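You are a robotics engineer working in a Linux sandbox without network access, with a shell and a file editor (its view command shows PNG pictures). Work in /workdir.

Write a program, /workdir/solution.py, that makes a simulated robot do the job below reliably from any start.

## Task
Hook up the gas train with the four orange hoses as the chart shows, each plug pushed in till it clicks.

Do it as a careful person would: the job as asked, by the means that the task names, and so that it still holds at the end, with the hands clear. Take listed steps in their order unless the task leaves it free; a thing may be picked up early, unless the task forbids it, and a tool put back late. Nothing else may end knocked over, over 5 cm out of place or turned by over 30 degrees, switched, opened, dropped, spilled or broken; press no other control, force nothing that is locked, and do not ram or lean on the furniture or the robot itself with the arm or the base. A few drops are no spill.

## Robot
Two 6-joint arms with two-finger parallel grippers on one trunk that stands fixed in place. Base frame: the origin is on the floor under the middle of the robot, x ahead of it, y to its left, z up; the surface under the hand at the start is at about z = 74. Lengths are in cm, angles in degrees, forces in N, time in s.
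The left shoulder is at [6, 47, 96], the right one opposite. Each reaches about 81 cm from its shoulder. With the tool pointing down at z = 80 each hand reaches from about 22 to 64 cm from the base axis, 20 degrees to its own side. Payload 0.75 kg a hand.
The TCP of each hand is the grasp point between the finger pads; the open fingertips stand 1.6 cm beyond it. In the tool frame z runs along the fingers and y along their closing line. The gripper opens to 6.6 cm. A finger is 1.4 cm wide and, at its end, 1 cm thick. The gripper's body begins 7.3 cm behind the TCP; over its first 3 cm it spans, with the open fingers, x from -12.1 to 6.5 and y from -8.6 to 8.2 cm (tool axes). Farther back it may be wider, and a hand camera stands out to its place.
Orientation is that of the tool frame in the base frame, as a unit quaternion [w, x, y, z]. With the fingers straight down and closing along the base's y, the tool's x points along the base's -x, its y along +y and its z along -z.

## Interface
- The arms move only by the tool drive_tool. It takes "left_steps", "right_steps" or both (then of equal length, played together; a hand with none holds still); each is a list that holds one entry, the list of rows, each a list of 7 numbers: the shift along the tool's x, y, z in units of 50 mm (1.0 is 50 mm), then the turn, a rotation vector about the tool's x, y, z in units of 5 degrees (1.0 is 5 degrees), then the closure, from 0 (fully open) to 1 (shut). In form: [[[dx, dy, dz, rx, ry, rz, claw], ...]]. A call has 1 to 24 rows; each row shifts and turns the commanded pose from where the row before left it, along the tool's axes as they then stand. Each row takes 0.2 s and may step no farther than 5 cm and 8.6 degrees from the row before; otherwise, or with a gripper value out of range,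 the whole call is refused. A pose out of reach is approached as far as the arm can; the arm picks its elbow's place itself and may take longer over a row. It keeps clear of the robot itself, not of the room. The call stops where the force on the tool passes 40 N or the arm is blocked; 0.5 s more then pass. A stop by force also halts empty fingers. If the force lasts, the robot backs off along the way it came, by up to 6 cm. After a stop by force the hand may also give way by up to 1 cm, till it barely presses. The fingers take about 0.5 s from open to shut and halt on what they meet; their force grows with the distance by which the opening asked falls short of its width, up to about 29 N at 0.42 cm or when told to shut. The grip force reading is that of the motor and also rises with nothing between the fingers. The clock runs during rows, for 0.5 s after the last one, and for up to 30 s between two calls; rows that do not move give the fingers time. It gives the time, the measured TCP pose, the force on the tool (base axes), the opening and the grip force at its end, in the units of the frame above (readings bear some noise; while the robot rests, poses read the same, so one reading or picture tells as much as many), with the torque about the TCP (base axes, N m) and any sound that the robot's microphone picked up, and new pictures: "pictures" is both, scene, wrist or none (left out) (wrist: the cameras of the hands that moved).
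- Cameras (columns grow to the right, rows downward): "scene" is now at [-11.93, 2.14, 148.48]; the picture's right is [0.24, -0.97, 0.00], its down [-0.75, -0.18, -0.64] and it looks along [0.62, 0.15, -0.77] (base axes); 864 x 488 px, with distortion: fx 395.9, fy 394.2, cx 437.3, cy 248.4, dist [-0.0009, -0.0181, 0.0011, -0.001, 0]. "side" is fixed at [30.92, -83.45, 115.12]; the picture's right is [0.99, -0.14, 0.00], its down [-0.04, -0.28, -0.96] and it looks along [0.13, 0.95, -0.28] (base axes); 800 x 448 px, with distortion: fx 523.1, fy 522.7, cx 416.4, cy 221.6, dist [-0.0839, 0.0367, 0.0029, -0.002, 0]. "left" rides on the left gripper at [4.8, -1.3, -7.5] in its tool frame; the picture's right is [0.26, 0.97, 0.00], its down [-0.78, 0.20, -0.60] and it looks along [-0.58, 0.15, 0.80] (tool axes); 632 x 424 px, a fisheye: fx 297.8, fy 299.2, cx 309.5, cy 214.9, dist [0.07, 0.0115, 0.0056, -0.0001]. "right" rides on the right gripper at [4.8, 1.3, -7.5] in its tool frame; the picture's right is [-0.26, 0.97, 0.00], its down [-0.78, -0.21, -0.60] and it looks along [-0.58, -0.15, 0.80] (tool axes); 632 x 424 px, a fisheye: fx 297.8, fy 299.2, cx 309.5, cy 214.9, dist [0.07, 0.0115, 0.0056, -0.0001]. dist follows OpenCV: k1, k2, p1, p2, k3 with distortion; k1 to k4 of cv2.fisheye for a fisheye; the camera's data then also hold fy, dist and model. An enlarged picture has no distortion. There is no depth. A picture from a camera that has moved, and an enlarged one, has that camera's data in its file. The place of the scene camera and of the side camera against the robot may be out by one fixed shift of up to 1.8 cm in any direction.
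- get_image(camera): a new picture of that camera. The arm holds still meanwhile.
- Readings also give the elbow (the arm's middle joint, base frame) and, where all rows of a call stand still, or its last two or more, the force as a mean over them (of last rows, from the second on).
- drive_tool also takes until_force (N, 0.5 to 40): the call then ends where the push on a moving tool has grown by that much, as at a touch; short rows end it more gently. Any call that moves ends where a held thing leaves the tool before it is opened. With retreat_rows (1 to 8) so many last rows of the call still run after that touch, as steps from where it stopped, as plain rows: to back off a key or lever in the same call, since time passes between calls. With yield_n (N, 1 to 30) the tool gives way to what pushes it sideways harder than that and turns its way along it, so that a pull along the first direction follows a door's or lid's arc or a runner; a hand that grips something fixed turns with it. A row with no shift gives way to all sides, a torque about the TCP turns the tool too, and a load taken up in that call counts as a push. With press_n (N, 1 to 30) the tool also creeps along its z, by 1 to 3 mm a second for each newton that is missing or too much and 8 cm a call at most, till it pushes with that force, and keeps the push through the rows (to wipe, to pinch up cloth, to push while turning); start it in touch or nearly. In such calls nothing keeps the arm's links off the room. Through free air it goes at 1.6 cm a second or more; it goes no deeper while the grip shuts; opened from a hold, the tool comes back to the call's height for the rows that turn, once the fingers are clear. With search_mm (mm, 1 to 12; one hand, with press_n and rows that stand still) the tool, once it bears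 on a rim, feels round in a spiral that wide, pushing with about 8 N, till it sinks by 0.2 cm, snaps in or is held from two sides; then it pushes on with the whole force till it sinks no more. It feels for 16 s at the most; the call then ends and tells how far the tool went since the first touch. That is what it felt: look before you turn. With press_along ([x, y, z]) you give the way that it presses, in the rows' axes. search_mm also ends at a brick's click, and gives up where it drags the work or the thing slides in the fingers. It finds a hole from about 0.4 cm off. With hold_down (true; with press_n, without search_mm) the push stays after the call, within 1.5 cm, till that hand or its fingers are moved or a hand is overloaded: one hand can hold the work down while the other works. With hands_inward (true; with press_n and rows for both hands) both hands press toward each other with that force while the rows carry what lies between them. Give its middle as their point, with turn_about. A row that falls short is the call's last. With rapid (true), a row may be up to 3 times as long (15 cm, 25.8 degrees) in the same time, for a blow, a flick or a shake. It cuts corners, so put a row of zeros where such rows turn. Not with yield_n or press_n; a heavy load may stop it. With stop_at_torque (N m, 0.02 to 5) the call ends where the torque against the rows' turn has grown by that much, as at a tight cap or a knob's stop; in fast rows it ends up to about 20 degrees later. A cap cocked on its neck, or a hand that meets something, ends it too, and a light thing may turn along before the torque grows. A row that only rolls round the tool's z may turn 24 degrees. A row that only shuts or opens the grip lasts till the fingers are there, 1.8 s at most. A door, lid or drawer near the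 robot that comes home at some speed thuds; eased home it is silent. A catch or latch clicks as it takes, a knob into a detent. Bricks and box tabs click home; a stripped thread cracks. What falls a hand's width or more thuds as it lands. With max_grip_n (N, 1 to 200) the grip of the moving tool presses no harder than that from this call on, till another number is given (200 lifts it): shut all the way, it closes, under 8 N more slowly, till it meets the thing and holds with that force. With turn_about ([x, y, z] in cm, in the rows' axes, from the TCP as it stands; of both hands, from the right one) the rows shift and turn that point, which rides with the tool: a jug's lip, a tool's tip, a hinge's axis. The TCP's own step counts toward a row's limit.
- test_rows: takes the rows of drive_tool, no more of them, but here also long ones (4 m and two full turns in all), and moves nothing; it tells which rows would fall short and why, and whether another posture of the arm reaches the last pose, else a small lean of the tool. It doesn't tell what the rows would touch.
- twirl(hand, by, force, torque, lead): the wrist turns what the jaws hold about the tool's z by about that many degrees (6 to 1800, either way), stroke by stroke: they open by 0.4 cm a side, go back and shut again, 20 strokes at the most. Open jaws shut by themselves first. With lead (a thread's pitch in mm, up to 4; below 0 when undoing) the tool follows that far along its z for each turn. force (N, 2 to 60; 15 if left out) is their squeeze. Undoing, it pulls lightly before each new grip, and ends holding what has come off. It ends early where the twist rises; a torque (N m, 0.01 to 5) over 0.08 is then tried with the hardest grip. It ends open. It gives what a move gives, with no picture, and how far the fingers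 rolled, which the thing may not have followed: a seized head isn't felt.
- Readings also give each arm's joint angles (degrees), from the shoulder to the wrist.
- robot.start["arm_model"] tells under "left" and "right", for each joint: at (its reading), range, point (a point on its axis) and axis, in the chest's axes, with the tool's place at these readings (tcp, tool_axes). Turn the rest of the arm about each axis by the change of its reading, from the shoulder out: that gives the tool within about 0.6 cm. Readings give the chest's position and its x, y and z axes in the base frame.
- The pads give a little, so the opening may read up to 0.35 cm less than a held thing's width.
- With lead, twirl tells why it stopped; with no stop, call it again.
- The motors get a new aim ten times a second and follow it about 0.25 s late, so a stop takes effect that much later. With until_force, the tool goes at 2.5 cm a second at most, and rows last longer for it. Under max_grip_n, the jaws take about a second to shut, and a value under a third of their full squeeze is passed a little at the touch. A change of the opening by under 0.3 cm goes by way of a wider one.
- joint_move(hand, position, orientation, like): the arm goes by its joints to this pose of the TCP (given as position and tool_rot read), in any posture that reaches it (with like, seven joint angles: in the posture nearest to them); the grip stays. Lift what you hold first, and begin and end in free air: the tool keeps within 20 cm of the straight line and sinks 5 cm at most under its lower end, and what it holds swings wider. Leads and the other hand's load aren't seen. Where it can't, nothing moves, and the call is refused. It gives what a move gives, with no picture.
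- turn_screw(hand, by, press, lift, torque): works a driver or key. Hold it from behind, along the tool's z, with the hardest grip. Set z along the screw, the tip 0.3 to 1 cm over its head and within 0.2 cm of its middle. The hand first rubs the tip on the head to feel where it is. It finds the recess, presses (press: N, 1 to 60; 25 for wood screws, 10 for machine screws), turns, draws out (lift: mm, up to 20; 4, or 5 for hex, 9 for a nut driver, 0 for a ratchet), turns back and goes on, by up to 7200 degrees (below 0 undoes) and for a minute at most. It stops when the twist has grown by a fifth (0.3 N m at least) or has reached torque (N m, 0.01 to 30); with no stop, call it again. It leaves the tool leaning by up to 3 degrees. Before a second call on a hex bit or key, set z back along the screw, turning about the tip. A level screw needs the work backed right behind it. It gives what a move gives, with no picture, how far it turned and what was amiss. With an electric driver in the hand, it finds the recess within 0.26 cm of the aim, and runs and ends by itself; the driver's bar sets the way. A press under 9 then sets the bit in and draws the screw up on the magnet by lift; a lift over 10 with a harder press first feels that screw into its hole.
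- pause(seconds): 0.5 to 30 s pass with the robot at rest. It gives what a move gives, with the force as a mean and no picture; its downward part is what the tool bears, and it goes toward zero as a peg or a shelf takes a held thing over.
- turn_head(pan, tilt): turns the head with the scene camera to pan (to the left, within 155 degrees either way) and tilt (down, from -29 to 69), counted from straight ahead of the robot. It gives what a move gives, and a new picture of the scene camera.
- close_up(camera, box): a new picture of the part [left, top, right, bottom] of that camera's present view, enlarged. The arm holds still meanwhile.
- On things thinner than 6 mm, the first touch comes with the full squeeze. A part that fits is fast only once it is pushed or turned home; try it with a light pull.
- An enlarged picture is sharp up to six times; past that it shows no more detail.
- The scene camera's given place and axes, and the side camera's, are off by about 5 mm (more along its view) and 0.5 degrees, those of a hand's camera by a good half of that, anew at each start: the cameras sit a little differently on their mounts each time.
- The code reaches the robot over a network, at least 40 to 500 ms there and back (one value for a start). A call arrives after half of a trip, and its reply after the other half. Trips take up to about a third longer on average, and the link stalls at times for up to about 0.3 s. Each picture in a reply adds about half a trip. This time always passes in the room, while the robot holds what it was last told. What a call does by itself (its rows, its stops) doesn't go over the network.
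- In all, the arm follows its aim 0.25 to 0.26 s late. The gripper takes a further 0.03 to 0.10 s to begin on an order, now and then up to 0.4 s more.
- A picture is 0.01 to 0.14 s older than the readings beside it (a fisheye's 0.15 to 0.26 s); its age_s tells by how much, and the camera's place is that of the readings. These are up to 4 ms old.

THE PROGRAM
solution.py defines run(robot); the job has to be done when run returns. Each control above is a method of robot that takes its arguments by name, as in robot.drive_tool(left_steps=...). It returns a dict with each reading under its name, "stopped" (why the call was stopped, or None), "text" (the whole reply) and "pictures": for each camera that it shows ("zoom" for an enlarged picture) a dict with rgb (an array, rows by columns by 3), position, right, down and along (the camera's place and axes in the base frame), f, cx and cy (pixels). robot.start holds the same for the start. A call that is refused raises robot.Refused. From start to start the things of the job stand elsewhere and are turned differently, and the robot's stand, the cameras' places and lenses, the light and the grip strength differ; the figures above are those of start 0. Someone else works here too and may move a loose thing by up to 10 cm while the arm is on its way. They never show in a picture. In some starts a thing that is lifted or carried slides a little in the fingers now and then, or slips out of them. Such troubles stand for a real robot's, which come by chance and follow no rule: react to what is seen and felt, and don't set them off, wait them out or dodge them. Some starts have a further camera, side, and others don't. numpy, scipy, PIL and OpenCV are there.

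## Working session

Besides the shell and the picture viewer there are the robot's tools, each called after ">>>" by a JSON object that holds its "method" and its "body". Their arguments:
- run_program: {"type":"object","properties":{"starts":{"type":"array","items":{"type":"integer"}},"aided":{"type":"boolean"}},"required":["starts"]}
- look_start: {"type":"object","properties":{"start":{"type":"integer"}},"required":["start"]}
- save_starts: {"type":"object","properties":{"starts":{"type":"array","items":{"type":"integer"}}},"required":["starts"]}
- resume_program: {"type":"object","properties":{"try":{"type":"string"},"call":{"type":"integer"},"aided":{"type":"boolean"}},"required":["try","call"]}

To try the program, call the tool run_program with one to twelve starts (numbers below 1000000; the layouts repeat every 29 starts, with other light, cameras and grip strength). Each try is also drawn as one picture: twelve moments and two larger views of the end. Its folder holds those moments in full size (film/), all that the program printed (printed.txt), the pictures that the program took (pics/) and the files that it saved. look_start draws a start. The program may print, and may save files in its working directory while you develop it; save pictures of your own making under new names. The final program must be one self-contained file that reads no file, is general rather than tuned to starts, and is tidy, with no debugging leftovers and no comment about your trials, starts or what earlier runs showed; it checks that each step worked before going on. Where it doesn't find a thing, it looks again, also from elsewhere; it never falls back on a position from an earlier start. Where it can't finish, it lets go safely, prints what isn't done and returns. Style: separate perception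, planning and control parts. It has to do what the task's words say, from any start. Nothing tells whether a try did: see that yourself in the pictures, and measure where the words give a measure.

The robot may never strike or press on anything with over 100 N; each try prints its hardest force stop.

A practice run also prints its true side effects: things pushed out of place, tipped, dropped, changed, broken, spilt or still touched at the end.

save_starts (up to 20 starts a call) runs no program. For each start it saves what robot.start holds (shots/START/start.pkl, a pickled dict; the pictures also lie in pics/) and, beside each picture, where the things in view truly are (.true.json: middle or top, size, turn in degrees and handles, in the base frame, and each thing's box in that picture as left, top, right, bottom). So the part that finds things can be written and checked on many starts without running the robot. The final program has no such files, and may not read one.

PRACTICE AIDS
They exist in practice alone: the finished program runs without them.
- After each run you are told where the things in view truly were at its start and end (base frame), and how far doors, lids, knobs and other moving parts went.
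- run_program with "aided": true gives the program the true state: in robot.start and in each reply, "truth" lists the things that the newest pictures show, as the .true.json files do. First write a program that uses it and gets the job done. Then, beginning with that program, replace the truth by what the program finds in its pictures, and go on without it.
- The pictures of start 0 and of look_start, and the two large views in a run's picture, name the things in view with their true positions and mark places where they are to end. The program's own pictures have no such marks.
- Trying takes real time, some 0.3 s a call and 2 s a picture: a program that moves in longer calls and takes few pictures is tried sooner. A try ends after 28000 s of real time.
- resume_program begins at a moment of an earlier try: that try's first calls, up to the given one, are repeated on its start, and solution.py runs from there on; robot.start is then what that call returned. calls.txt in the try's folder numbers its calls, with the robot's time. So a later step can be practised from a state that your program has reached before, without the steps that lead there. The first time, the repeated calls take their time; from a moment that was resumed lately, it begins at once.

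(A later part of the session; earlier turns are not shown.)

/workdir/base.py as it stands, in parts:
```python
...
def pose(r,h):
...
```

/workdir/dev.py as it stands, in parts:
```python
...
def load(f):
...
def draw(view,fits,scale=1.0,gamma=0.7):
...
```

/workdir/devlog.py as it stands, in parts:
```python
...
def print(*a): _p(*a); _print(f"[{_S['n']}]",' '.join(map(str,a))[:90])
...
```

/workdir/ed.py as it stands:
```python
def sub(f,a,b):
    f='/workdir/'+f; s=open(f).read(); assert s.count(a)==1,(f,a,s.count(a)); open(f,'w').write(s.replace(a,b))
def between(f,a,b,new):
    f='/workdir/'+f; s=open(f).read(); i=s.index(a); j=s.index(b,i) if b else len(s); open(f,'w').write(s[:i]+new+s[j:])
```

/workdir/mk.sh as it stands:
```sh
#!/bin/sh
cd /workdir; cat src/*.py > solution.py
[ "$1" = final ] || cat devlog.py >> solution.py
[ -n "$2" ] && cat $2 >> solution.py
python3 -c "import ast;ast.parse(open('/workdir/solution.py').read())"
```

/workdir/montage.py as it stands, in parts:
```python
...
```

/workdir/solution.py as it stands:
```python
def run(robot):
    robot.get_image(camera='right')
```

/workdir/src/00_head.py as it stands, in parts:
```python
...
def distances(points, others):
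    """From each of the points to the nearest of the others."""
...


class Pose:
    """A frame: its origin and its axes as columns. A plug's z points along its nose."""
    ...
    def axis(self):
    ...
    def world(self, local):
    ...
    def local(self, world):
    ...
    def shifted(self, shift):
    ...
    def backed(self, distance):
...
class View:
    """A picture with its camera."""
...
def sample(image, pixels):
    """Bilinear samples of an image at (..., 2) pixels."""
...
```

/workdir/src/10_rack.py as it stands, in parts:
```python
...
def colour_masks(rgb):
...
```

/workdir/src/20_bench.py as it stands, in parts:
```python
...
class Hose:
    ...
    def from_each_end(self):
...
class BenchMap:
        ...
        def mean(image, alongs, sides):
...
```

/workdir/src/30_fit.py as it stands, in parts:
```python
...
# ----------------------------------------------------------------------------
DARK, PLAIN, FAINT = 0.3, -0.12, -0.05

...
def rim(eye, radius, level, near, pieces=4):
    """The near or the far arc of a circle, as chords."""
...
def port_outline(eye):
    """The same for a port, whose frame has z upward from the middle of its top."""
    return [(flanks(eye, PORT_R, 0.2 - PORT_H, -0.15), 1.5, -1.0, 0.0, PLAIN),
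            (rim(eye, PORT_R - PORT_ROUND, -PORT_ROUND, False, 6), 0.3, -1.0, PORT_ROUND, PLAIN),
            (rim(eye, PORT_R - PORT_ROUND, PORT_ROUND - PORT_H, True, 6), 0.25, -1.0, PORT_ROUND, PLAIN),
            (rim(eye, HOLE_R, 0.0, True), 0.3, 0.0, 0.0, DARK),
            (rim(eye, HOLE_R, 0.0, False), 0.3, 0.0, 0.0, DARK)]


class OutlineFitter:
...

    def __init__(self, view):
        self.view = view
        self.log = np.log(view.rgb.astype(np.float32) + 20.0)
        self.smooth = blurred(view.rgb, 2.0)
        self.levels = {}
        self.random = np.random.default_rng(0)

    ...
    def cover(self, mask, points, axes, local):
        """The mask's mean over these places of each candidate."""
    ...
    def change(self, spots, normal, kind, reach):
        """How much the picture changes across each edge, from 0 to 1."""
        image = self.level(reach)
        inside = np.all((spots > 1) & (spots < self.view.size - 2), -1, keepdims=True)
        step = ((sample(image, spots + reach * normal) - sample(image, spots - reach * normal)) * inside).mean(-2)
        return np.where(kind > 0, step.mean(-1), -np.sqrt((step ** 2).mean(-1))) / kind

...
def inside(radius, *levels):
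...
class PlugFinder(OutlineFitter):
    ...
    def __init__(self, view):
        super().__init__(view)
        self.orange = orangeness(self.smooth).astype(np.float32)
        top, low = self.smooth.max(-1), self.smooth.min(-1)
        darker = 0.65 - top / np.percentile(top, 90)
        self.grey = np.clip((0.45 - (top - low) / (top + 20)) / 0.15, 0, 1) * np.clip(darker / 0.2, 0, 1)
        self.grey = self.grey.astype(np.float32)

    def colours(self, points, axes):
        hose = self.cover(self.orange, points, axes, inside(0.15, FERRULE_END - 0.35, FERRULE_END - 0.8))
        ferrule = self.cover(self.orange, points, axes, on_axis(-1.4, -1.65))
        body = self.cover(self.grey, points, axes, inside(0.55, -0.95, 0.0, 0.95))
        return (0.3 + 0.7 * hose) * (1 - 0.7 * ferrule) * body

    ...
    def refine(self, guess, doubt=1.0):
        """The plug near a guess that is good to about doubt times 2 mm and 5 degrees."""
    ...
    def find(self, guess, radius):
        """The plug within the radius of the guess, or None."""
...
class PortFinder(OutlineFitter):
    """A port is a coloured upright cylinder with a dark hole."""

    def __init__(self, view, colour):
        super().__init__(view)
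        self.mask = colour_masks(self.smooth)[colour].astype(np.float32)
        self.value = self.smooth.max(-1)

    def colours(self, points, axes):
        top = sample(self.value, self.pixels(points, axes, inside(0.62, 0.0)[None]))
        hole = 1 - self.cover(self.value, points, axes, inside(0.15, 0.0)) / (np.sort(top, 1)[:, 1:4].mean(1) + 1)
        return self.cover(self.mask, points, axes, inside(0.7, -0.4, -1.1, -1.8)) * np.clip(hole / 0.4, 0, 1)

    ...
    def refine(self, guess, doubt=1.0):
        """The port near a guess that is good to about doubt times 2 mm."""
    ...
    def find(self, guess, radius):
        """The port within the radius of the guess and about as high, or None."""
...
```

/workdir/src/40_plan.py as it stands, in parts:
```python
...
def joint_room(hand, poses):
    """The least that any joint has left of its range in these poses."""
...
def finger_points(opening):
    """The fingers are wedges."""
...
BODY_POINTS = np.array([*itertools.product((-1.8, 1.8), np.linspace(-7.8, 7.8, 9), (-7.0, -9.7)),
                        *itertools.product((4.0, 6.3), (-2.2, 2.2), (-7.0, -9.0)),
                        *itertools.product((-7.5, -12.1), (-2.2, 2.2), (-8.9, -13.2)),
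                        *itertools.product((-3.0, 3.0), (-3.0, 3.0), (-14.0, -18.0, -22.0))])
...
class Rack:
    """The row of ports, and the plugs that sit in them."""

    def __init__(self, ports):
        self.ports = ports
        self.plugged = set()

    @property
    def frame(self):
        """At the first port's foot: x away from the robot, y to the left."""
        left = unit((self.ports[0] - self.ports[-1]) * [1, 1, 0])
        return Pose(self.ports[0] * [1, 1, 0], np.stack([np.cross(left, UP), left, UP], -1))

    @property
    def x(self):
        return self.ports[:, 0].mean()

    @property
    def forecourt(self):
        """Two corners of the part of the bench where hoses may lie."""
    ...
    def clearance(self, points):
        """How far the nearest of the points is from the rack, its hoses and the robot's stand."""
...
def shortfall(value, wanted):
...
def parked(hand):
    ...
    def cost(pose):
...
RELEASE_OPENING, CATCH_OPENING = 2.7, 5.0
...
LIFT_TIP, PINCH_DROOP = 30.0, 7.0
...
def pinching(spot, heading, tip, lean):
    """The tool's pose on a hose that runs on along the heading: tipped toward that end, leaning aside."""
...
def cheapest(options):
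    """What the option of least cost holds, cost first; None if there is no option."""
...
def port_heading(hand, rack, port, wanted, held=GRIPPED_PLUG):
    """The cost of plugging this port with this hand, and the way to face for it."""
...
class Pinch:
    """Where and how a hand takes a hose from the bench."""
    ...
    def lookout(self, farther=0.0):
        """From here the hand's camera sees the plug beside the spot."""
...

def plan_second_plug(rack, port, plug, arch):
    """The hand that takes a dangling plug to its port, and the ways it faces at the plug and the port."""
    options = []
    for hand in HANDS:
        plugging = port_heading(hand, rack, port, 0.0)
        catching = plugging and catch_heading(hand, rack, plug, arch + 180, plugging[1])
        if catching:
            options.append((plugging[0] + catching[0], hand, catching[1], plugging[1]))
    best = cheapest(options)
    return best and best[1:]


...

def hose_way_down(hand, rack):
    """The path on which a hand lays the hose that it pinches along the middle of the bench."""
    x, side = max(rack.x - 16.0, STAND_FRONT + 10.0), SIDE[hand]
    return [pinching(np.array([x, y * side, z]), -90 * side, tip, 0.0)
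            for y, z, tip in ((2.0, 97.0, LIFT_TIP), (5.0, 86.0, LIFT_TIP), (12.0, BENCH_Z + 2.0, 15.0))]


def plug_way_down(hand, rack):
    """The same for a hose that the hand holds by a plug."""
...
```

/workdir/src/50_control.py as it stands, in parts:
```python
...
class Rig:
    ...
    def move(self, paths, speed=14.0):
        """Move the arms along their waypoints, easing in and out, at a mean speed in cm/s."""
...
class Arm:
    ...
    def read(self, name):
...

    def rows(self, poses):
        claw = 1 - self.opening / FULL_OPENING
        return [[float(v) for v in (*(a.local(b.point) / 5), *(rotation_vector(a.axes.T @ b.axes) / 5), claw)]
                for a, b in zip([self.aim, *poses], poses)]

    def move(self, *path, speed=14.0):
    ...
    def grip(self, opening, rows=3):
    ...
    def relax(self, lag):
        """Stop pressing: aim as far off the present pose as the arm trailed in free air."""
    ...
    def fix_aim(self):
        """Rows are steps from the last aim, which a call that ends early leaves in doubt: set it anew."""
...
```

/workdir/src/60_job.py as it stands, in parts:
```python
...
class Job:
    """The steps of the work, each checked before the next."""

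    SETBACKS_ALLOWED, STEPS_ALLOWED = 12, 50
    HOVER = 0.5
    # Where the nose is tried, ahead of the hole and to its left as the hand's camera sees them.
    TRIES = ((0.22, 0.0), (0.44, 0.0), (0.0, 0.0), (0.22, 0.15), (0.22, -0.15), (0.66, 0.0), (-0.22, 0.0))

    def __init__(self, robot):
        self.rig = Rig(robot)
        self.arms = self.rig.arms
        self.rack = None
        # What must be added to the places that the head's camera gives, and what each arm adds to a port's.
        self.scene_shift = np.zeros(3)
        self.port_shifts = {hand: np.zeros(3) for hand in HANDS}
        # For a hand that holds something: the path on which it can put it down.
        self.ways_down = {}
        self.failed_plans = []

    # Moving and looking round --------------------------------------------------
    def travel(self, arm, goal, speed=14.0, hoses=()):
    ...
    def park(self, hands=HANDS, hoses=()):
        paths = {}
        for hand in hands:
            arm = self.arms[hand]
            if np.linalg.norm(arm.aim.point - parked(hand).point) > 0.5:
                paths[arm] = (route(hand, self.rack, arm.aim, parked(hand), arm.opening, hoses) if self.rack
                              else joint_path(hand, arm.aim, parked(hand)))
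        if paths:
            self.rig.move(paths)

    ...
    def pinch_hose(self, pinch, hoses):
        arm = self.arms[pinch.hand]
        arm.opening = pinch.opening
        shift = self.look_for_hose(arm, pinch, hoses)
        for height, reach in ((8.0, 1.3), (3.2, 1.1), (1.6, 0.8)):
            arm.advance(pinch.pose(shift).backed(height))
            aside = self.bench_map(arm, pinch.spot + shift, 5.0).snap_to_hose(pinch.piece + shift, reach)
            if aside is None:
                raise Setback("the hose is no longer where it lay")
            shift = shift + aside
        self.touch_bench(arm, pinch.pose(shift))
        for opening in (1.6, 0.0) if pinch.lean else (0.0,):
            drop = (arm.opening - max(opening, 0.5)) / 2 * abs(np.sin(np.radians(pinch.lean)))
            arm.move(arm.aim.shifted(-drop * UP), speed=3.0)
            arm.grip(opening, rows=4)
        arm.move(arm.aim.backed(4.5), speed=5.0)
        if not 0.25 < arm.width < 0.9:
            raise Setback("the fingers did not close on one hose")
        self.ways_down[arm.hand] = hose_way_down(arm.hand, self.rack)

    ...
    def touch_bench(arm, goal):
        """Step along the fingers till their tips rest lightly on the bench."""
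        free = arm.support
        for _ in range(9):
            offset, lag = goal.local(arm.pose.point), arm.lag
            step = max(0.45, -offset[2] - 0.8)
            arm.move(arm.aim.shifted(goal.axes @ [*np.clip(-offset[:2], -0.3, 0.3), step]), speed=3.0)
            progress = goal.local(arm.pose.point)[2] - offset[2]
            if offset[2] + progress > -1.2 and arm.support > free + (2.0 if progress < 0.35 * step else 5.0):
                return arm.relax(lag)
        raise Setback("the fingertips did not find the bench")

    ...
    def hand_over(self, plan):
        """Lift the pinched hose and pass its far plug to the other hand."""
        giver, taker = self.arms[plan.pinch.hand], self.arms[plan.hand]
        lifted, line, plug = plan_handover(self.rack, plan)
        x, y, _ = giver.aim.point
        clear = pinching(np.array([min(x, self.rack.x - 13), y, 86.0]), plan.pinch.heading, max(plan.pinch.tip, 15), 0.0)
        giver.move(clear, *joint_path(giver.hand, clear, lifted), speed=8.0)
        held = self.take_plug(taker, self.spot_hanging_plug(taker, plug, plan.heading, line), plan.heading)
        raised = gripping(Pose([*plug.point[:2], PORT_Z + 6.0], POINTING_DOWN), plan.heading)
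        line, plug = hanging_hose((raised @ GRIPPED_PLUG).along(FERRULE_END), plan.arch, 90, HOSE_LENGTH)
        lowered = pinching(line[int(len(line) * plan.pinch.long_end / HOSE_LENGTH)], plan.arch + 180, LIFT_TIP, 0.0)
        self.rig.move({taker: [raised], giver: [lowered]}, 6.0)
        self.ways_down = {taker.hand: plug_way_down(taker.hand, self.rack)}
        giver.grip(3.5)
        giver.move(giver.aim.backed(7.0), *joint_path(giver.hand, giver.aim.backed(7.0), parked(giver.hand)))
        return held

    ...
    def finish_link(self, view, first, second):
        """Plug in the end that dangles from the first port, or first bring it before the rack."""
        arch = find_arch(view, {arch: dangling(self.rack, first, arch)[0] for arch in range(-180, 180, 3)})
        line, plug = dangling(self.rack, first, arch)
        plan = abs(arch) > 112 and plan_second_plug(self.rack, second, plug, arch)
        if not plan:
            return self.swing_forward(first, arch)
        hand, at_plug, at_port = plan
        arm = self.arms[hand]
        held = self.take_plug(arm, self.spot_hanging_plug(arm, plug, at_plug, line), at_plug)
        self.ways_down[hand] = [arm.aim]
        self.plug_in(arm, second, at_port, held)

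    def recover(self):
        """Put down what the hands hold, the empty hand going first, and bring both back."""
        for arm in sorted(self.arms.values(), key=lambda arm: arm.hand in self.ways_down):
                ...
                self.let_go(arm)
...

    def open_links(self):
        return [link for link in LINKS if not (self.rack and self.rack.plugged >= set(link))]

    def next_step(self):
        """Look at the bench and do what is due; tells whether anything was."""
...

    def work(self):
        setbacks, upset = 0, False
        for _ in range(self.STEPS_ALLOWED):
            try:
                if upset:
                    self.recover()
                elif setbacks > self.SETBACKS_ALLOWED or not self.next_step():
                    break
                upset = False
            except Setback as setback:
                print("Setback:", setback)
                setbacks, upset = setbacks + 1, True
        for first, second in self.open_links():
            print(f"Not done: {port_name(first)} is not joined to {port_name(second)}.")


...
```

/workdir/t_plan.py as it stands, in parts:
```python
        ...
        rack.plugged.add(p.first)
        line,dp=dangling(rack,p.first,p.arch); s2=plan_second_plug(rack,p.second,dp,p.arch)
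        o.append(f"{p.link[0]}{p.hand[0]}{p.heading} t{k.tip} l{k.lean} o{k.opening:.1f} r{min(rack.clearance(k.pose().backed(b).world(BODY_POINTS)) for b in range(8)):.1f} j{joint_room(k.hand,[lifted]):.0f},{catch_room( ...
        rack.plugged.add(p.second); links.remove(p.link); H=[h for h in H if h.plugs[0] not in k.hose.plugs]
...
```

View /workdir/runs/030_start12/film.png

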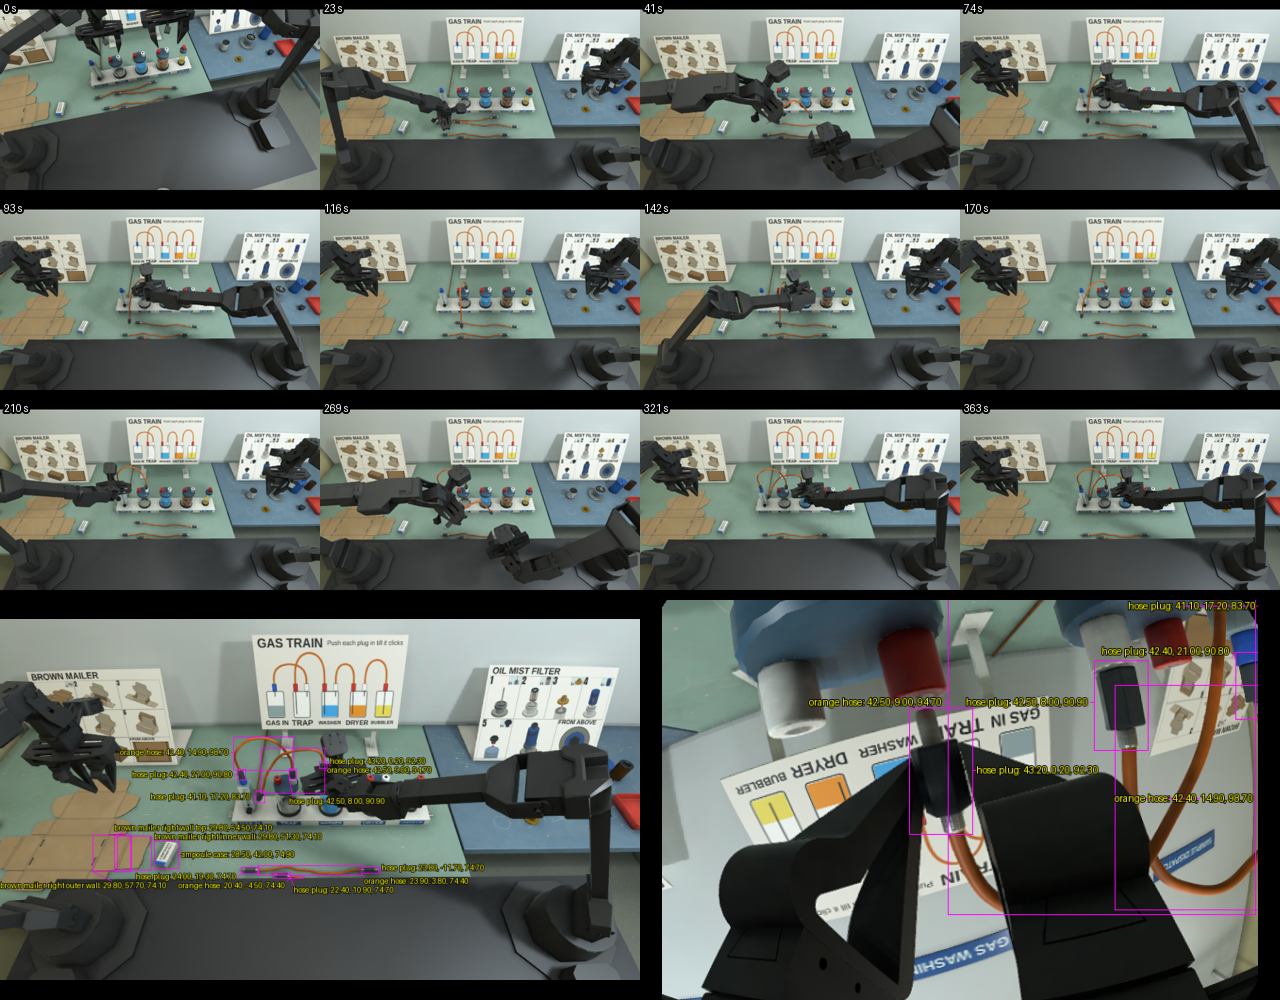

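```bash
cd /workdir; rm -f v/a.png; python3 - <<'EOF'
from dev import *
v=View(load('runs/030_start12/pics/224_zoom')); F=PortFinder(v,'red'); ims=[(255*(v.rgb[:,:,::-1]/255.)**.5).astype(np.uint8)]
for g in ([42.2,0,89.86],[42.15,0,89.5],[42.85,0.05,89.35]):
    f=F.refine(Pose(g,np.eye(3))); print(f.point,f.axis,f.score)
    ims.append(draw(v,[(port_outline,f)],1.0,0.5))
print(ims[0].shape, v.pose.point)
cv2.imwrite('v/a.png',np.hstack([cv2.resize(i,None,fx=480/i.shape[1],fy=480/i.shape[1]) for i in ims]))
EOF
```

```text
[42.17 -0.01 89.39] [-0.   -0.01  1.  ] 0.504996
[42.17 -0.01 89.39] [-0.   -0.01  1.  ] 0.50508785
[42.69  0.11 89.25] [ 0.   -0.02  1.  ] 0.48342144
(632, 632, 3) [33.47 -1.21 92.02]
```

View /workdir/v/a.png

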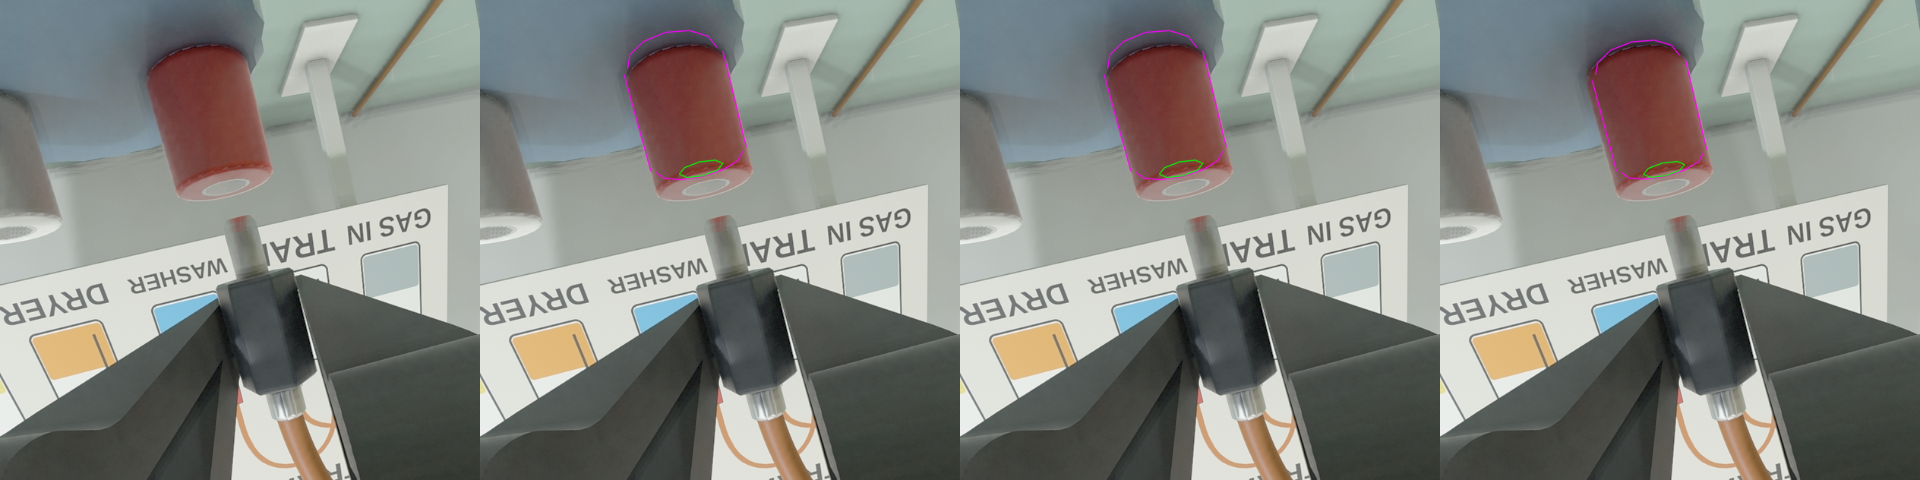

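```bash
cd /workdir; cat t_port.py; rm -f v/a.png; python3 - <<'EOF'
from ed import *
sub('src/30_fit.py','''            (rim(eye, PORT_R - PORT_ROUND, PORT_ROUND - PORT_H, True, 6), 0.25, -1.0, PORT_ROUND, PLAIN),
            (rim(eye, HOLE_R, 0.0, True), 0.3, 0.0, 0.0, DARK),
            (rim(eye, HOLE_R, 0.0, False), 0.3, 0.0, 0.0, DARK)]''','''            (rim(eye, PORT_R - PORT_ROUND, PORT_ROUND - PORT_H, True, 6), 0.3, -1.0, PORT_ROUND, PLAIN),
            (rim(eye, HOLE_R, 0.0, True), 0.3, 0.0, 0.0, STRONG),
            (rim(eye, HOLE_R, 0.0, False), 0.3, 0.0, 0.0, STRONG)]''')
sub('src/30_fit.py','DARK, PLAIN, FAINT = 0.3, -0.12, -0.05','DARK, STRONG, PLAIN, FAINT = 0.3, -0.3, -0.12, -0.05')
sub('src/30_fit.py','''inside(0.7, -0.4, -1.1, -1.8)) * np.clip(hole / 0.4, 0, 1)''','''inside(0.7, -0.4, -1.1, -1.8)) * np.clip(0.4 + hole / 0.7, 0.4, 1)''')
sub('src/30_fit.py','''"""A port is a coloured upright cylinder with a dark hole."""''','''"""A port is a coloured upright cylinder with a hole, which is dark unless the top glares."""''')
EOF
python3 - <<'EOF'
from dev import *
v=View(load('runs/030_start12/pics/224_zoom')); F=PortFinder(v,'red'); ims=[]
for g in ([42.2,0,89.86],[42.15,0,89.5],[42.85,0.05,89.35],None):
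    f=F.refine(Pose(g,np.eye(3))) if g else F.find(Pose([42.15,0,89.5],np.eye(3)),1.0); print(f.point,f.axis,f.score,F.colours(f.point[None],f.axes[None]))
    ims.append(draw(v,[(port_outline,f)],1.0,0.5))
cv2.imwrite('v/a.png',np.hstack([cv2.resize(i[:320,120:440],None,fx=1.5,fy=1.5) for i in ims]))
EOF
```

```text
from dev import *
rng=np.random.default_rng(1)
for d in sys.argv[1:]:
    for r in records(d):
        if r['cls']=='PortFinder' and r['file'] and (r['fn']=='find' or (r['fn']=='locate' and r['args'][0]>2)):
            v=View(load(r['file'])); F=PortFinder(v,r['colour']); ref=r['res'][0] if r['res'] else np.array([51.14,-.34,90.45])
            out=[]
            for k in range(5):
                t=time.time(); g=Pose(ref+rng.uniform(-1,1,3)*[3,3,.8],np.eye(3)); f=F.find(g,4.5)
                out.append('None' if f is None else '%.2f/%.2f'%(np.linalg.norm(f.point-ref),f.score))
            print(r['file'],r['colour'],out,'%.1fs'%(time.time()-t))
[42.62  0.11 89.4 ] [0.09 0.04 0.99] 0.5521991 [0.4]
[42.65  0.11 89.38] [0.1  0.04 0.99] 0.554974 [0.4]
[42.7   0.01 89.36] [ 0.14 -0.    0.99] 0.5633761 [0.4]
[42.71  0.01 89.35] [ 0.15 -0.    0.99] 0.5655341 [0.4]
```

View /workdir/v/a.png

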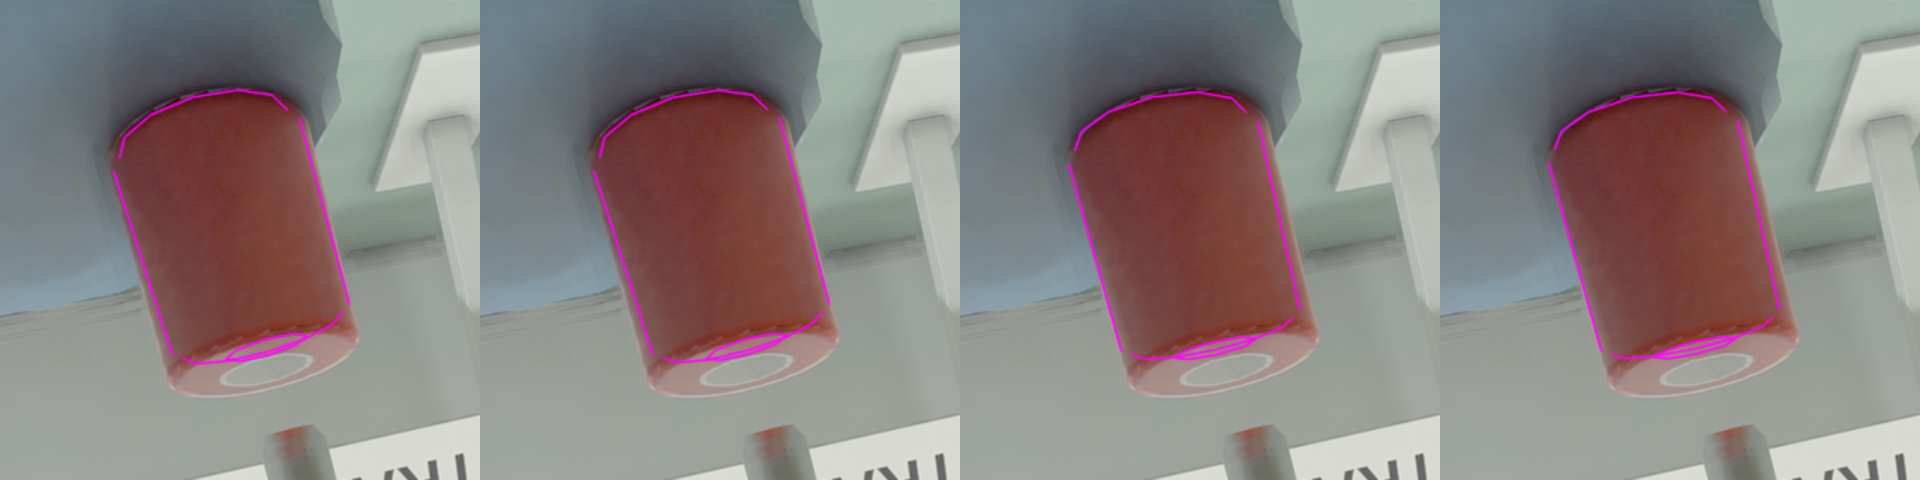

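```bash
cd /workdir; cp old/src4/30_fit.py src/30_fit.py; rm -f v/a.png; python3 - <<'EOF'
from ed import *
f='src/30_fit.py'
sub(f,'''            (rim(eye, PORT_R - PORT_ROUND, PORT_ROUND - PORT_H, True, 6), 0.25, -1.0, PORT_ROUND, PLAIN),
''','''            (rim(eye, PORT_R - PORT_ROUND, PORT_ROUND - PORT_H, True, 6), 0.3, -1.0, PORT_ROUND, PLAIN),
            (rim(eye, PORT_R - 0.3 * PORT_ROUND, -0.3 * PORT_ROUND, True, 6), 0.15, 0.0, 0.0, -DARK),
''')
sub(f,'''    def __init__(self, view):
        self.view = view
        self.log''','''    def __init__(self, view, channels=(1, 1, 1)):
        """channels: the colours in which a dark inside is darker."""
        self.view, self.channels = view, np.array(channels, np.float32) / sum(channels)
        self.log''')
sub(f,'step.mean(-1), -np.sqrt','step @ self.channels, -np.sqrt')
sub(f,'''        super().__init__(view)
        self.mask''','''        super().__init__(view, {"red": (1, 0, 0), "blue": (0, 0, 1), "white": (1, 1, 1)}[colour])
        self.mask''')
EOF
cat > t_x.py <<'EOF'
from dev import *
v=View(load('runs/030_start12/pics/224_zoom')); F=PortFinder(v,'red'); ims=[]
for g in ([42.2,0,89.86],[42.15,0,89.5],[42.85,0.05,89.35],None):
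    f=F.refine(Pose(g,np.eye(3))) if g else F.find(Pose([42.15,0,89.5],np.eye(3)),1.0); print(f.point,f.axis,f.score,F.colours(f.point[None],f.axes[None]))
    ims.append(draw(v,[(port_outline,f)],1.0,0.5))
cv2.imwrite('v/a.png',np.hstack([cv2.resize(i[:320,120:440],None,fx=1.5,fy=1.5) for i in ims]))
print(v.rgb[246,298],v.rgb[252,262],v.rgb[235,335],v.rgb[200,280],v.rgb[275,280])
EOF
python3 t_x.py
```

```text
[42.17 -0.01 89.71] [ 0.04 -0.    1.  ] 0.53467035 [0.15]
[42.13 -0.02 89.37] [-0.04 -0.01  1.  ] 0.42701304 [0.07]
[42.69  0.11 89.23] [-0.02 -0.02  1.  ] 0.40243742 [0.07]
[42.09 -0.02 89.38] [-0.07 -0.02  1.  ] 0.42214558 [0.11]
[103 104  97] [106  76  70] [115  77  71] [57 17 13] [ 96 103  93]
```

View /workdir/v/a.png

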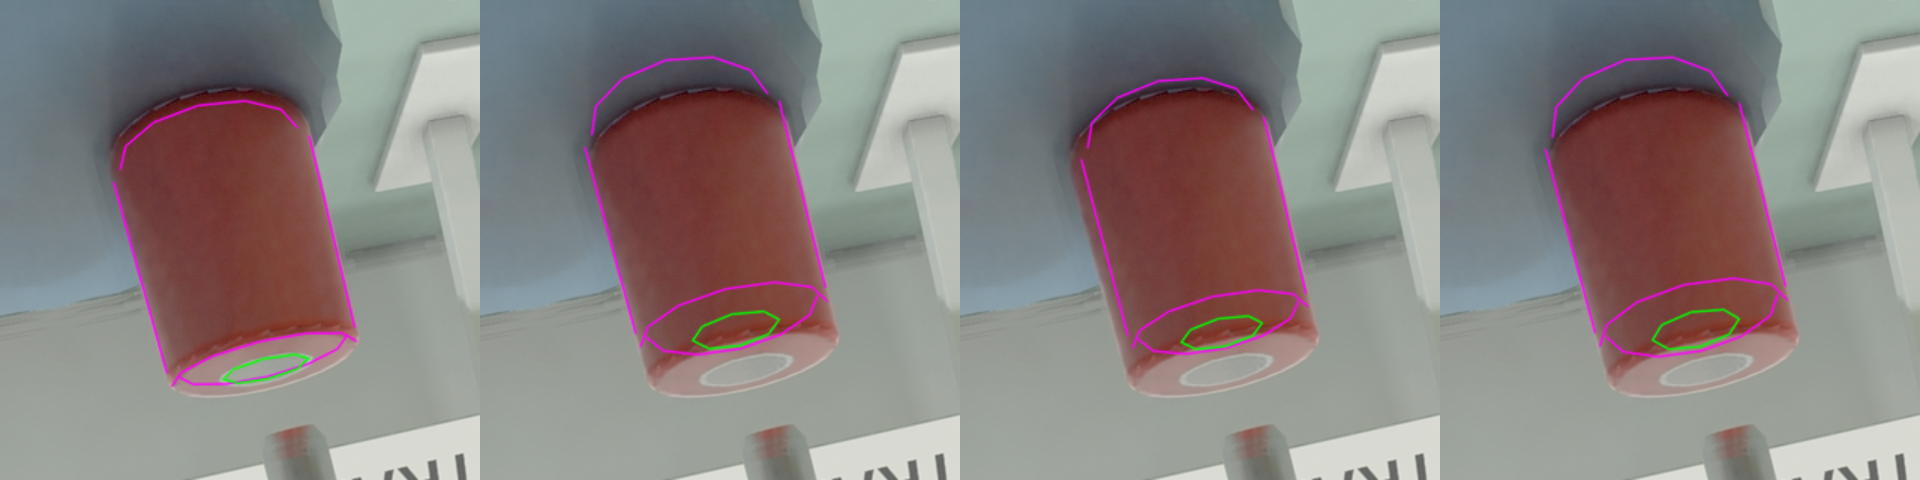

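```bash
cd /workdir; rm -f v/a.png; python3 - <<'EOF'
from ed import *
f='src/30_fit.py'
between(f,'    def __init__(self, view, channels','        self.log','''    def __init__(self, view, channels=(1 / 3, 1 / 3, 1 / 3)):
        """channels: the mix of red, green and blue in which a dark inside is darker."""
        self.view, self.channels = view, np.array(channels, np.float32)
''')
between(f,'''    """A port is a coloured upright''','    def colours(self, points, axes):\n        top','''    """A port is a coloured upright cylinder with a hole that lacks its colour, even where the top glares."""

    TINTS = {"red": (1.0, -0.35, -0.35), "blue": (-0.35, -0.35, 1.0), "white": (1 / 3, 1 / 3, 1 / 3)}

    def __init__(self, view, colour):
        super().__init__(view, self.TINTS[colour])
        self.mask = colour_masks(self.smooth)[colour].astype(np.float32)
        self.tint = np.maximum(self.smooth @ self.channels, 0)

''')
sub(f,'top = sample(self.value,','top = sample(self.tint,')
sub(f,'hole = 1 - self.cover(self.value,','hole = 1 - self.cover(self.tint,')
EOF
python3 t_x.py
```

```text
[42.18 -0.01 89.7 ] [ 0.04 -0.    1.  ] 0.5525179 [1.]
[42.18 -0.01 89.7 ] [ 0.04 -0.    1.  ] 0.55263704 [1.]
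[42.18 -0.01 89.7 ] [ 0.04 -0.    1.  ] 0.5526886 [1.]
[42.18 -0.01 89.7 ] [ 0.04 -0.    1.  ] 0.5526813 [1.]
[103 104  97] [106  76  70] [115  77  71] [57 17 13] [ 96 103  93]
```

View /workdir/v/a.png

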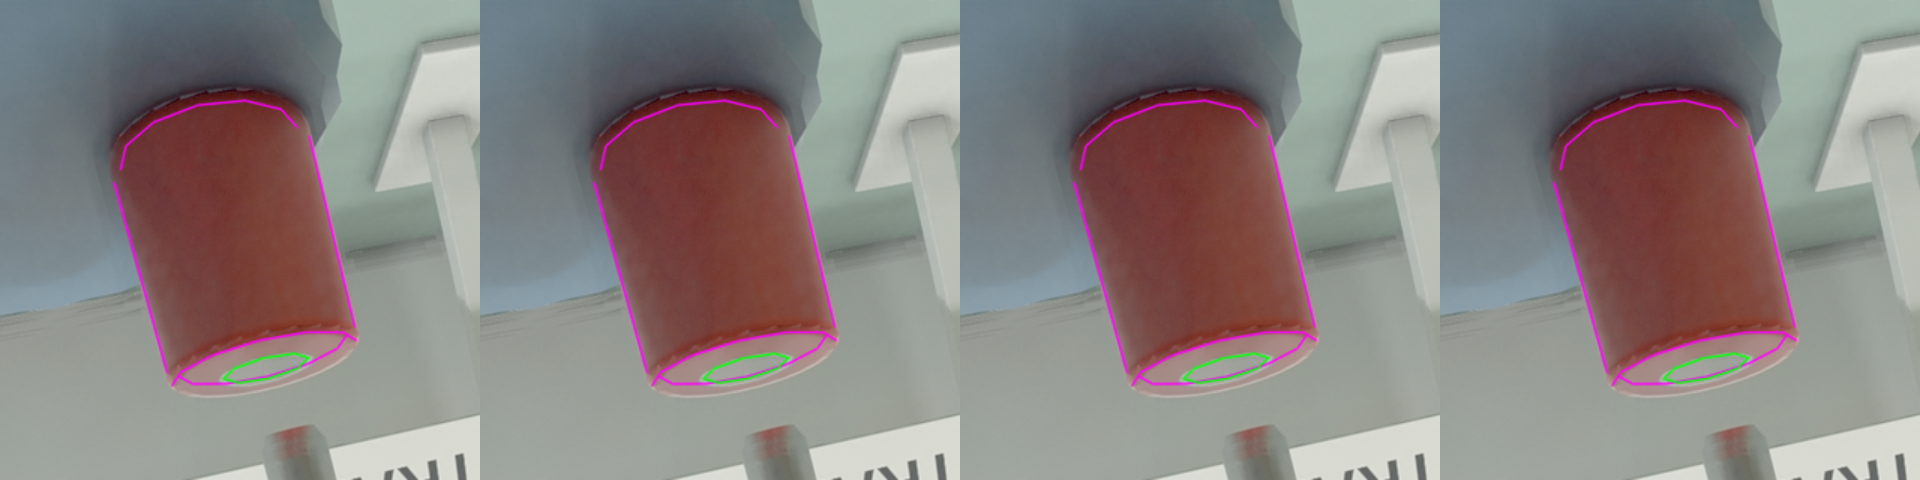

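```bash
cd /workdir; python3 - <<'EOF'
from ed import *
f='src/40_plan.py'
between(f,'''    def clearance(self, points):''','''        posts = ''','''    def clearance(self, points, stand_slack=0.0):
        """How far the nearest of the points is from the rack, its hoses and the robot's stand."""
        x, y, z = self.frame.local(points).T
        gaps = [np.maximum(points[:, 0] - STAND_FRONT, z - STAND_Z) + stand_slack,
                np.max([np.abs(x) - BASE_HALF_DEPTH, y - BASE_OVERHANG, -y - PORT_OFFSETS[-1] - BASE_OVERHANG,
                        z - BASE_Z], 0)]
''')
between(f,'''    def pose(self, shift=0.0):''','''    def lookout''','''    def pose(self, shift=0.0):
        """The fingertips touch the bench. A leaning hand's lower finger sticks there, so it is set near the hose."""
        pose = pinching(self.spot + shift, self.heading, self.tip, self.lean)
        closing = pose.axes[:, 1]
        pose = pose.shifted(np.clip(4 * closing[2], -1, 1) * (self.opening / 2 - 0.95) * closing)
        return pose.backed((pose.world(finger_points(self.opening))[:, 2].min() - BENCH_Z) / pose.axis[2])

''')
between(f,'def plan_pinch(','def plan_fetch','''    def cost(self, rack, failed):
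        """How awkward the hand's pose is; None if it can't be taken."""
        pose = self.pose()
        joints = joint_room(self.hand, [pose, self.lookout()])
        if joints < 4:
            return None
        body = np.concatenate([pose.backed(back).world(BODY_POINTS) for back in (-0.3, 2.0, 4.0, 6.0, 8.0)])
        fingers = pose.world(finger_points(self.opening))
        if rack.clearance(body) < 0.4 or rack.clearance(fingers, -0.8) < -0.7:
            return None
        room = min(rack.clearance(body, 0.8) - 0.4, rack.clearance(fingers) + 0.7)
        # Beside its plug a hose stands a little off the bench, where a leaning hand takes it best.
        leaning = (self.lean / 18) ** 2 * np.interp(HOSE_LENGTH - self.long_end, (1.5, 4.5), (1.0, 2.0))
        repeats = sum(0.7 for pinch in failed if pinch.hand == self.hand and pinch.lean == self.lean
                      and np.linalg.norm(pinch.spot - self.spot) < 6.0)
        return self.tip / 30 + leaning + repeats + shortfall(joints, 15) / 8 + shortfall(room, 2.0) ** 2


def plan_pinch(hand, rack, hoses, failed, farthest=9.5):
    """The cost of the best pinch that this hand can make within so far of a plug, and that pinch."""
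    options, shunned = [], [pinch.spot for pinch in failed if pinch.hand == hand]
    plugs = [plug.world(inside(0.9, -1.2, 0.0, 1.2, 1.8)) for hose in hoses for plug in hose.plugs]
    for k, whole in enumerate(hoses):
        others = np.concatenate([hose.line for hose in hoses if hose is not whole] + plugs)
        for hose, distance in itertools.product(whole.from_each_end(), np.arange(1.5, farthest + 0.1)):
            index = int(distance / TRACE_STEP)
            if index + 5 > len(hose.line):
                continue
            free = distances(hose.line[index - 1:index + 2], others).min() - HOSE_R
            opening = np.clip(2 * (free - 1.2), 1.9, 2.8)
            base = (4 * shortfall(0.25, whole.covered) + 3 * (len(whole.plugs) < 2) + 2 * shortfall(free, 2.4) ** 2
                    + 0.15 * abs(distance - 4) + 1.5 * np.sum(distances(shunned or np.zeros((0, 3)), hose.line[[index]]) < 1.5))
            if options and base > cheapest(options)[0]:
                continue
            for tip, lean in itertools.product((0, 15, 30), (0, -8, 8, -13, 13, -20, 20, -26, 26)):
                pinch = Pinch(hand, hose, index, tip, lean, opening)
                if (cost := pinch.cost(rack, failed)) is not None:
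                    options.append((base + cost, pinch))
    return cheapest(options)


''')
EOF
grep -n "def lookout" -A6 src/40_plan.py
```

```text
286:    def lookout(self, farther=0.0):
287-        """From here the hand's camera sees the plug beside the spot."""
288-        return self.pose(self.hose.plugs[0].along(0.3 + farther) - self.spot).backed(14.0)
289-
290-
291-    def cost(self, rack, failed):
292-        """How awkward the hand's pose is; None if it can't be taken."""
```

```bash
cd /workdir; python3 - <<'EOF'
from ed import *
f='src/40_plan.py'
sub(f,'.backed(14.0)\n\n\n    def cost','.backed(14.0)\n\n    def cost')
between(f,'        body = np.concatenate([pose.backed(back)','        # Beside its plug','''        body = np.concatenate([pose.backed(back).world(BODY_POINTS) for back in (-0.3, 2.0, 4.0, 6.0, 8.0)])
        fingers = rack.clearance(pose.world(finger_points(self.opening))) + 0.7
        if min(rack.clearance(body) - 0.4, fingers) < 0:
            return None
        room = min(rack.clearance(body, stand_slack=0.8) - 0.4, fingers)
''')
between(f,'def plan_pinch(','def plan_fetch','''def plan_pinch(hand, rack, hoses, failed, farthest=9.5):
    """The cost of the best pinch that this hand can make within so far of a plug, and that pinch."""
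    options, shunned = [], [pinch.spot for pinch in failed if pinch.hand == hand]
    for whole in hoses:
        for hose in whole.from_each_end():
            others = [point for other in hoses if other is not whole for point in other.line]
            others += [point for other in hoses for plug in other.plugs if plug is not hose.plugs[0]
                       for point in plug.world(inside(0.9, -1.2, 0.0, 1.2, 1.8))]
            for index in range(3, min(int(farthest / TRACE_STEP) + 1, len(hose.line) - 4), 2):
                free = distances(hose.line[index - 1:index + 2], others).min() - HOSE_R
                base = (4 * shortfall(0.25, whole.covered) + 3 * (len(whole.plugs) < 2) + 2 * shortfall(free, 2.4) ** 2
                        + 0.15 * abs(TRACE_STEP * index - 4)
                        + sum(1.5 for spot in shunned if np.linalg.norm(spot - hose.line[index]) < 1.5))
                if options and base > cheapest(options)[0]:
                    continue
                for tip, lean in itertools.product((0, 15, 30), (0, -8, 8, -13, 13, -20, 20, -26, 26)):
                    pinch = Pinch(hand, hose, index, tip, lean, np.clip(2 * (free - 1.2), 1.9, 2.8))
                    if (cost := pinch.cost(rack, failed)) is not None:
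                        options.append((base + cost, pinch))
    return cheapest(options)


''')
between(f,'def hose_way_down',None,'''def way_down(hand, rack, tip):
    """The path on which a hand, tipped so far at first, lays the hose that it holds along the bench."""
    x, side = max(rack.x - 16.0, STAND_FRONT + 10.0), SIDE[hand]
    return [pinching(np.array([x, y * side, z]), -90 * side, tip - less, 0.0)
            for y, z, less in ((2.0, 97.0, 0.0), (5.0, 86.0, 0.0), (12.0, BENCH_Z + 2.0, 15.0))]


''')
sub(f,'''def plan_second_plug(rack, port, plug, arch):''','''def plan_second_plug(rack, port, plug, arch, wanted):''')
sub(f,'plugging = port_heading(hand, rack, port, 0.0)','plugging = port_heading(hand, rack, port, wanted)')
f='src/60_job.py'
sub(f,'hose_way_down(arm.hand, self.rack)','way_down(arm.hand, self.rack, LIFT_TIP)')
sub(f,'plug_way_down(taker.hand, self.rack)','way_down(taker.hand, self.rack, 0.0)')
between(f,'        for opening in (1.6, 0.0) if pinch.lean','        arm.move(arm.aim.backed(4.5), speed=5.0)','''        if pinch.lean:
            arm.move(arm.aim.shifted(-0.012 * abs(pinch.lean) * UP), speed=3.0)
        arm.grip(0.0, rows=4)
''')
sub(f,'if not 0.25 < arm.width < 0.9:','if not 0.25 < arm.width < 0.92:')
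between(f,'            if offset[2] + progress > -1.2 and','                return arm.relax(lag)','''            friction = 8.0 if offset[2] + progress < -1.2 else 2.0 if progress < 0.35 * step else 5.0
            if arm.support > free + friction:
''')
sub(f,'plan_second_plug(self.rack, second, plug, arch)','plan_second_plug(self.rack, second, plug, arch, (0, 15, -15)[self.setbacks % 3])')
sub(f,'''        self.failed_plans = []
''','''        self.failed_plans = []
        self.setbacks = 0
''')
between(f,'    def recover(self):','    def open_links','''    def recover(self, attempt):
        """Put down what the hands hold, the empty hand going first, and bring both back."""
        for arm in sorted(self.arms.values(), key=lambda arm: arm.hand in self.ways_down):
            way = self.ways_down.get(arm.hand)
            if way and arm.width > 0.25 and attempt < 3:
                arm.move(arm.aim.shifted(2.0 * UP), speed=4.0)
                self.travel(arm, way[0], speed=8.0)
                arm.move(*way, speed=6.0)
            self.ways_down.pop(arm.hand, None)
            if not arm.is_parked:
                arm.grip(max(arm.opening, RELEASE_OPENING))
                arm.move(arm.aim.shifted(3.0 * (attempt > 1) * UP), arm.aim.backed(7.0).shifted(3.0 * (attempt - 1) * UP))
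                self.park([arm.hand])
                arm.fix_aim()

''')
between(f,'    def work(self):','        for first, second in self.open_links():','''    def work(self):
        in_a_row = 0
        for _ in range(self.STEPS_ALLOWED):
            try:
                if in_a_row:
                    self.recover(in_a_row)
                elif self.setbacks > self.SETBACKS_ALLOWED or not self.next_step():
                    break
                in_a_row = 0
            except Setback as setback:
                print("Setback:", setback)
                self.setbacks, in_a_row = self.setbacks + 1, in_a_row + 1
                if in_a_row > self.RECOVERIES_ALLOWED:
                    break
''')
sub(f,'SETBACKS_ALLOWED, STEPS_ALLOWED = 12, 50','SETBACKS_ALLOWED, RECOVERIES_ALLOWED, STEPS_ALLOWED = 16, 6, 70')
sub(f,'''            if np.linalg.norm(arm.aim.point - parked(hand).point) > 0.5:
''','''            if not arm.is_parked:
''')
f='src/50_control.py'
sub(f,'''    def rows(self, poses):''','''    @property
    def is_parked(self):
        return np.linalg.norm(self.aim.point - parked(self.hand).point) < 0.5

    def rows(self, poses):''')
EOF
sed -i 's/plan_second_plug(rack,p.second,dp,p.arch)/plan_second_plug(rack,p.second,dp,p.arch,0)/; s/t{k.tip} l{k.lean}/x{k.spot[0]:.0f} d{HOSE_LENGTH-k.long_end} t{k.tip} l{k.lean}/' t_plan.py
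python3 t_plan.py runs/029_start9; cat t_bench.py | head -30
```

```text
_start9 True 4r15 x35 d4.5 t0 l0 o2.1 r2.6 j47,39 l(0, 0) 4s | 6r5 x32 d3.5 t0 l0 o2.8 r4.6 j48,35 r(10, 10) 3s | 1l0 x27 d7.5 t0 l8 o2.8 r1.1 j39,30 l(-5, -10) 3s | 0l5 x38 d1.5 t15 l-13 o2.8 r1.8 j54,32 l(10, 10) 2s
from dev import *
ims=[]
for s in map(int,sys.argv[1:]):
    d=glob.glob(f'runs/00[789]_start{s}')[0]
    v=View(load(f'{d}/pics/003_zoom')); t=time.time()
    P=find_ports(v)
    m=BenchMap([v],P[:,0].min()-5); H=m.find_hoses(); t=time.time()-t
    T=np.array([t['centre'] for t in true_plugs(s)])
    E=np.array([p[0]-T[np.linalg.norm(T-p[0],axis=1).argmin()] for h in H for p in h.plugs])
    e=E.mean(0)
    col=v.rgb[:,380:480].mean((1,2)); g=col[:-3]-col[3:]; k=360+g[360:450].argmax()+1.5
    print(s,'G',P[0,:2]-e[:2],'n',[len(h.plugs) for h in H],'cov',np.array([h.covered for h in H]),'err',e[:2],E.std(0)[:2],'plate',v.on_level([430,k],83.3)[0].round(1),round(t,1))
    im=m.rgb[:,:,::-1].astype(np.uint8).copy()
    px=lambda p:np.round((p[...,1::-1]-m.ORIGIN[1::-1])/m.STEP).astype(np.int32)
    im=np.ascontiguousarray(im); 
    for h,c in zip(H,[(255,0,0),(255,255,0),(255,0,255),(0,0,0)]*3):
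        cv2.polylines(im,[px(h.line)],False,c,1)
        for p in h.plugs: cv2.arrowedLine(im,tuple(px(p[0])),tuple(px(p[0]+3*p[1])),c,2)
    im=np.ascontiguousarray(im[100:,200:-200][::-1,::-1])
    for h,c in zip(H,[(255,0,0),(255,255,0),(255,0,255),(0,0,0)]*3):
        q=px(h.plugs[0][0]); cv2.putText(im,'%.2f'%h.covered,(int(im.shape[1]-(q[0]-200)),int(im.shape[0]-(q[1]-100)-12)),0,0.8,c,2)
    ims.append(im)
montage(ims,'v/a.png',2,0.7)
```

```bash
cd /workdir; ./mk.sh dev; python3 -c "
import ast,sys
exec(open('solution.py').read().split('# ---- dev logging')[0]); print('ok')"
```

```text
ok
```

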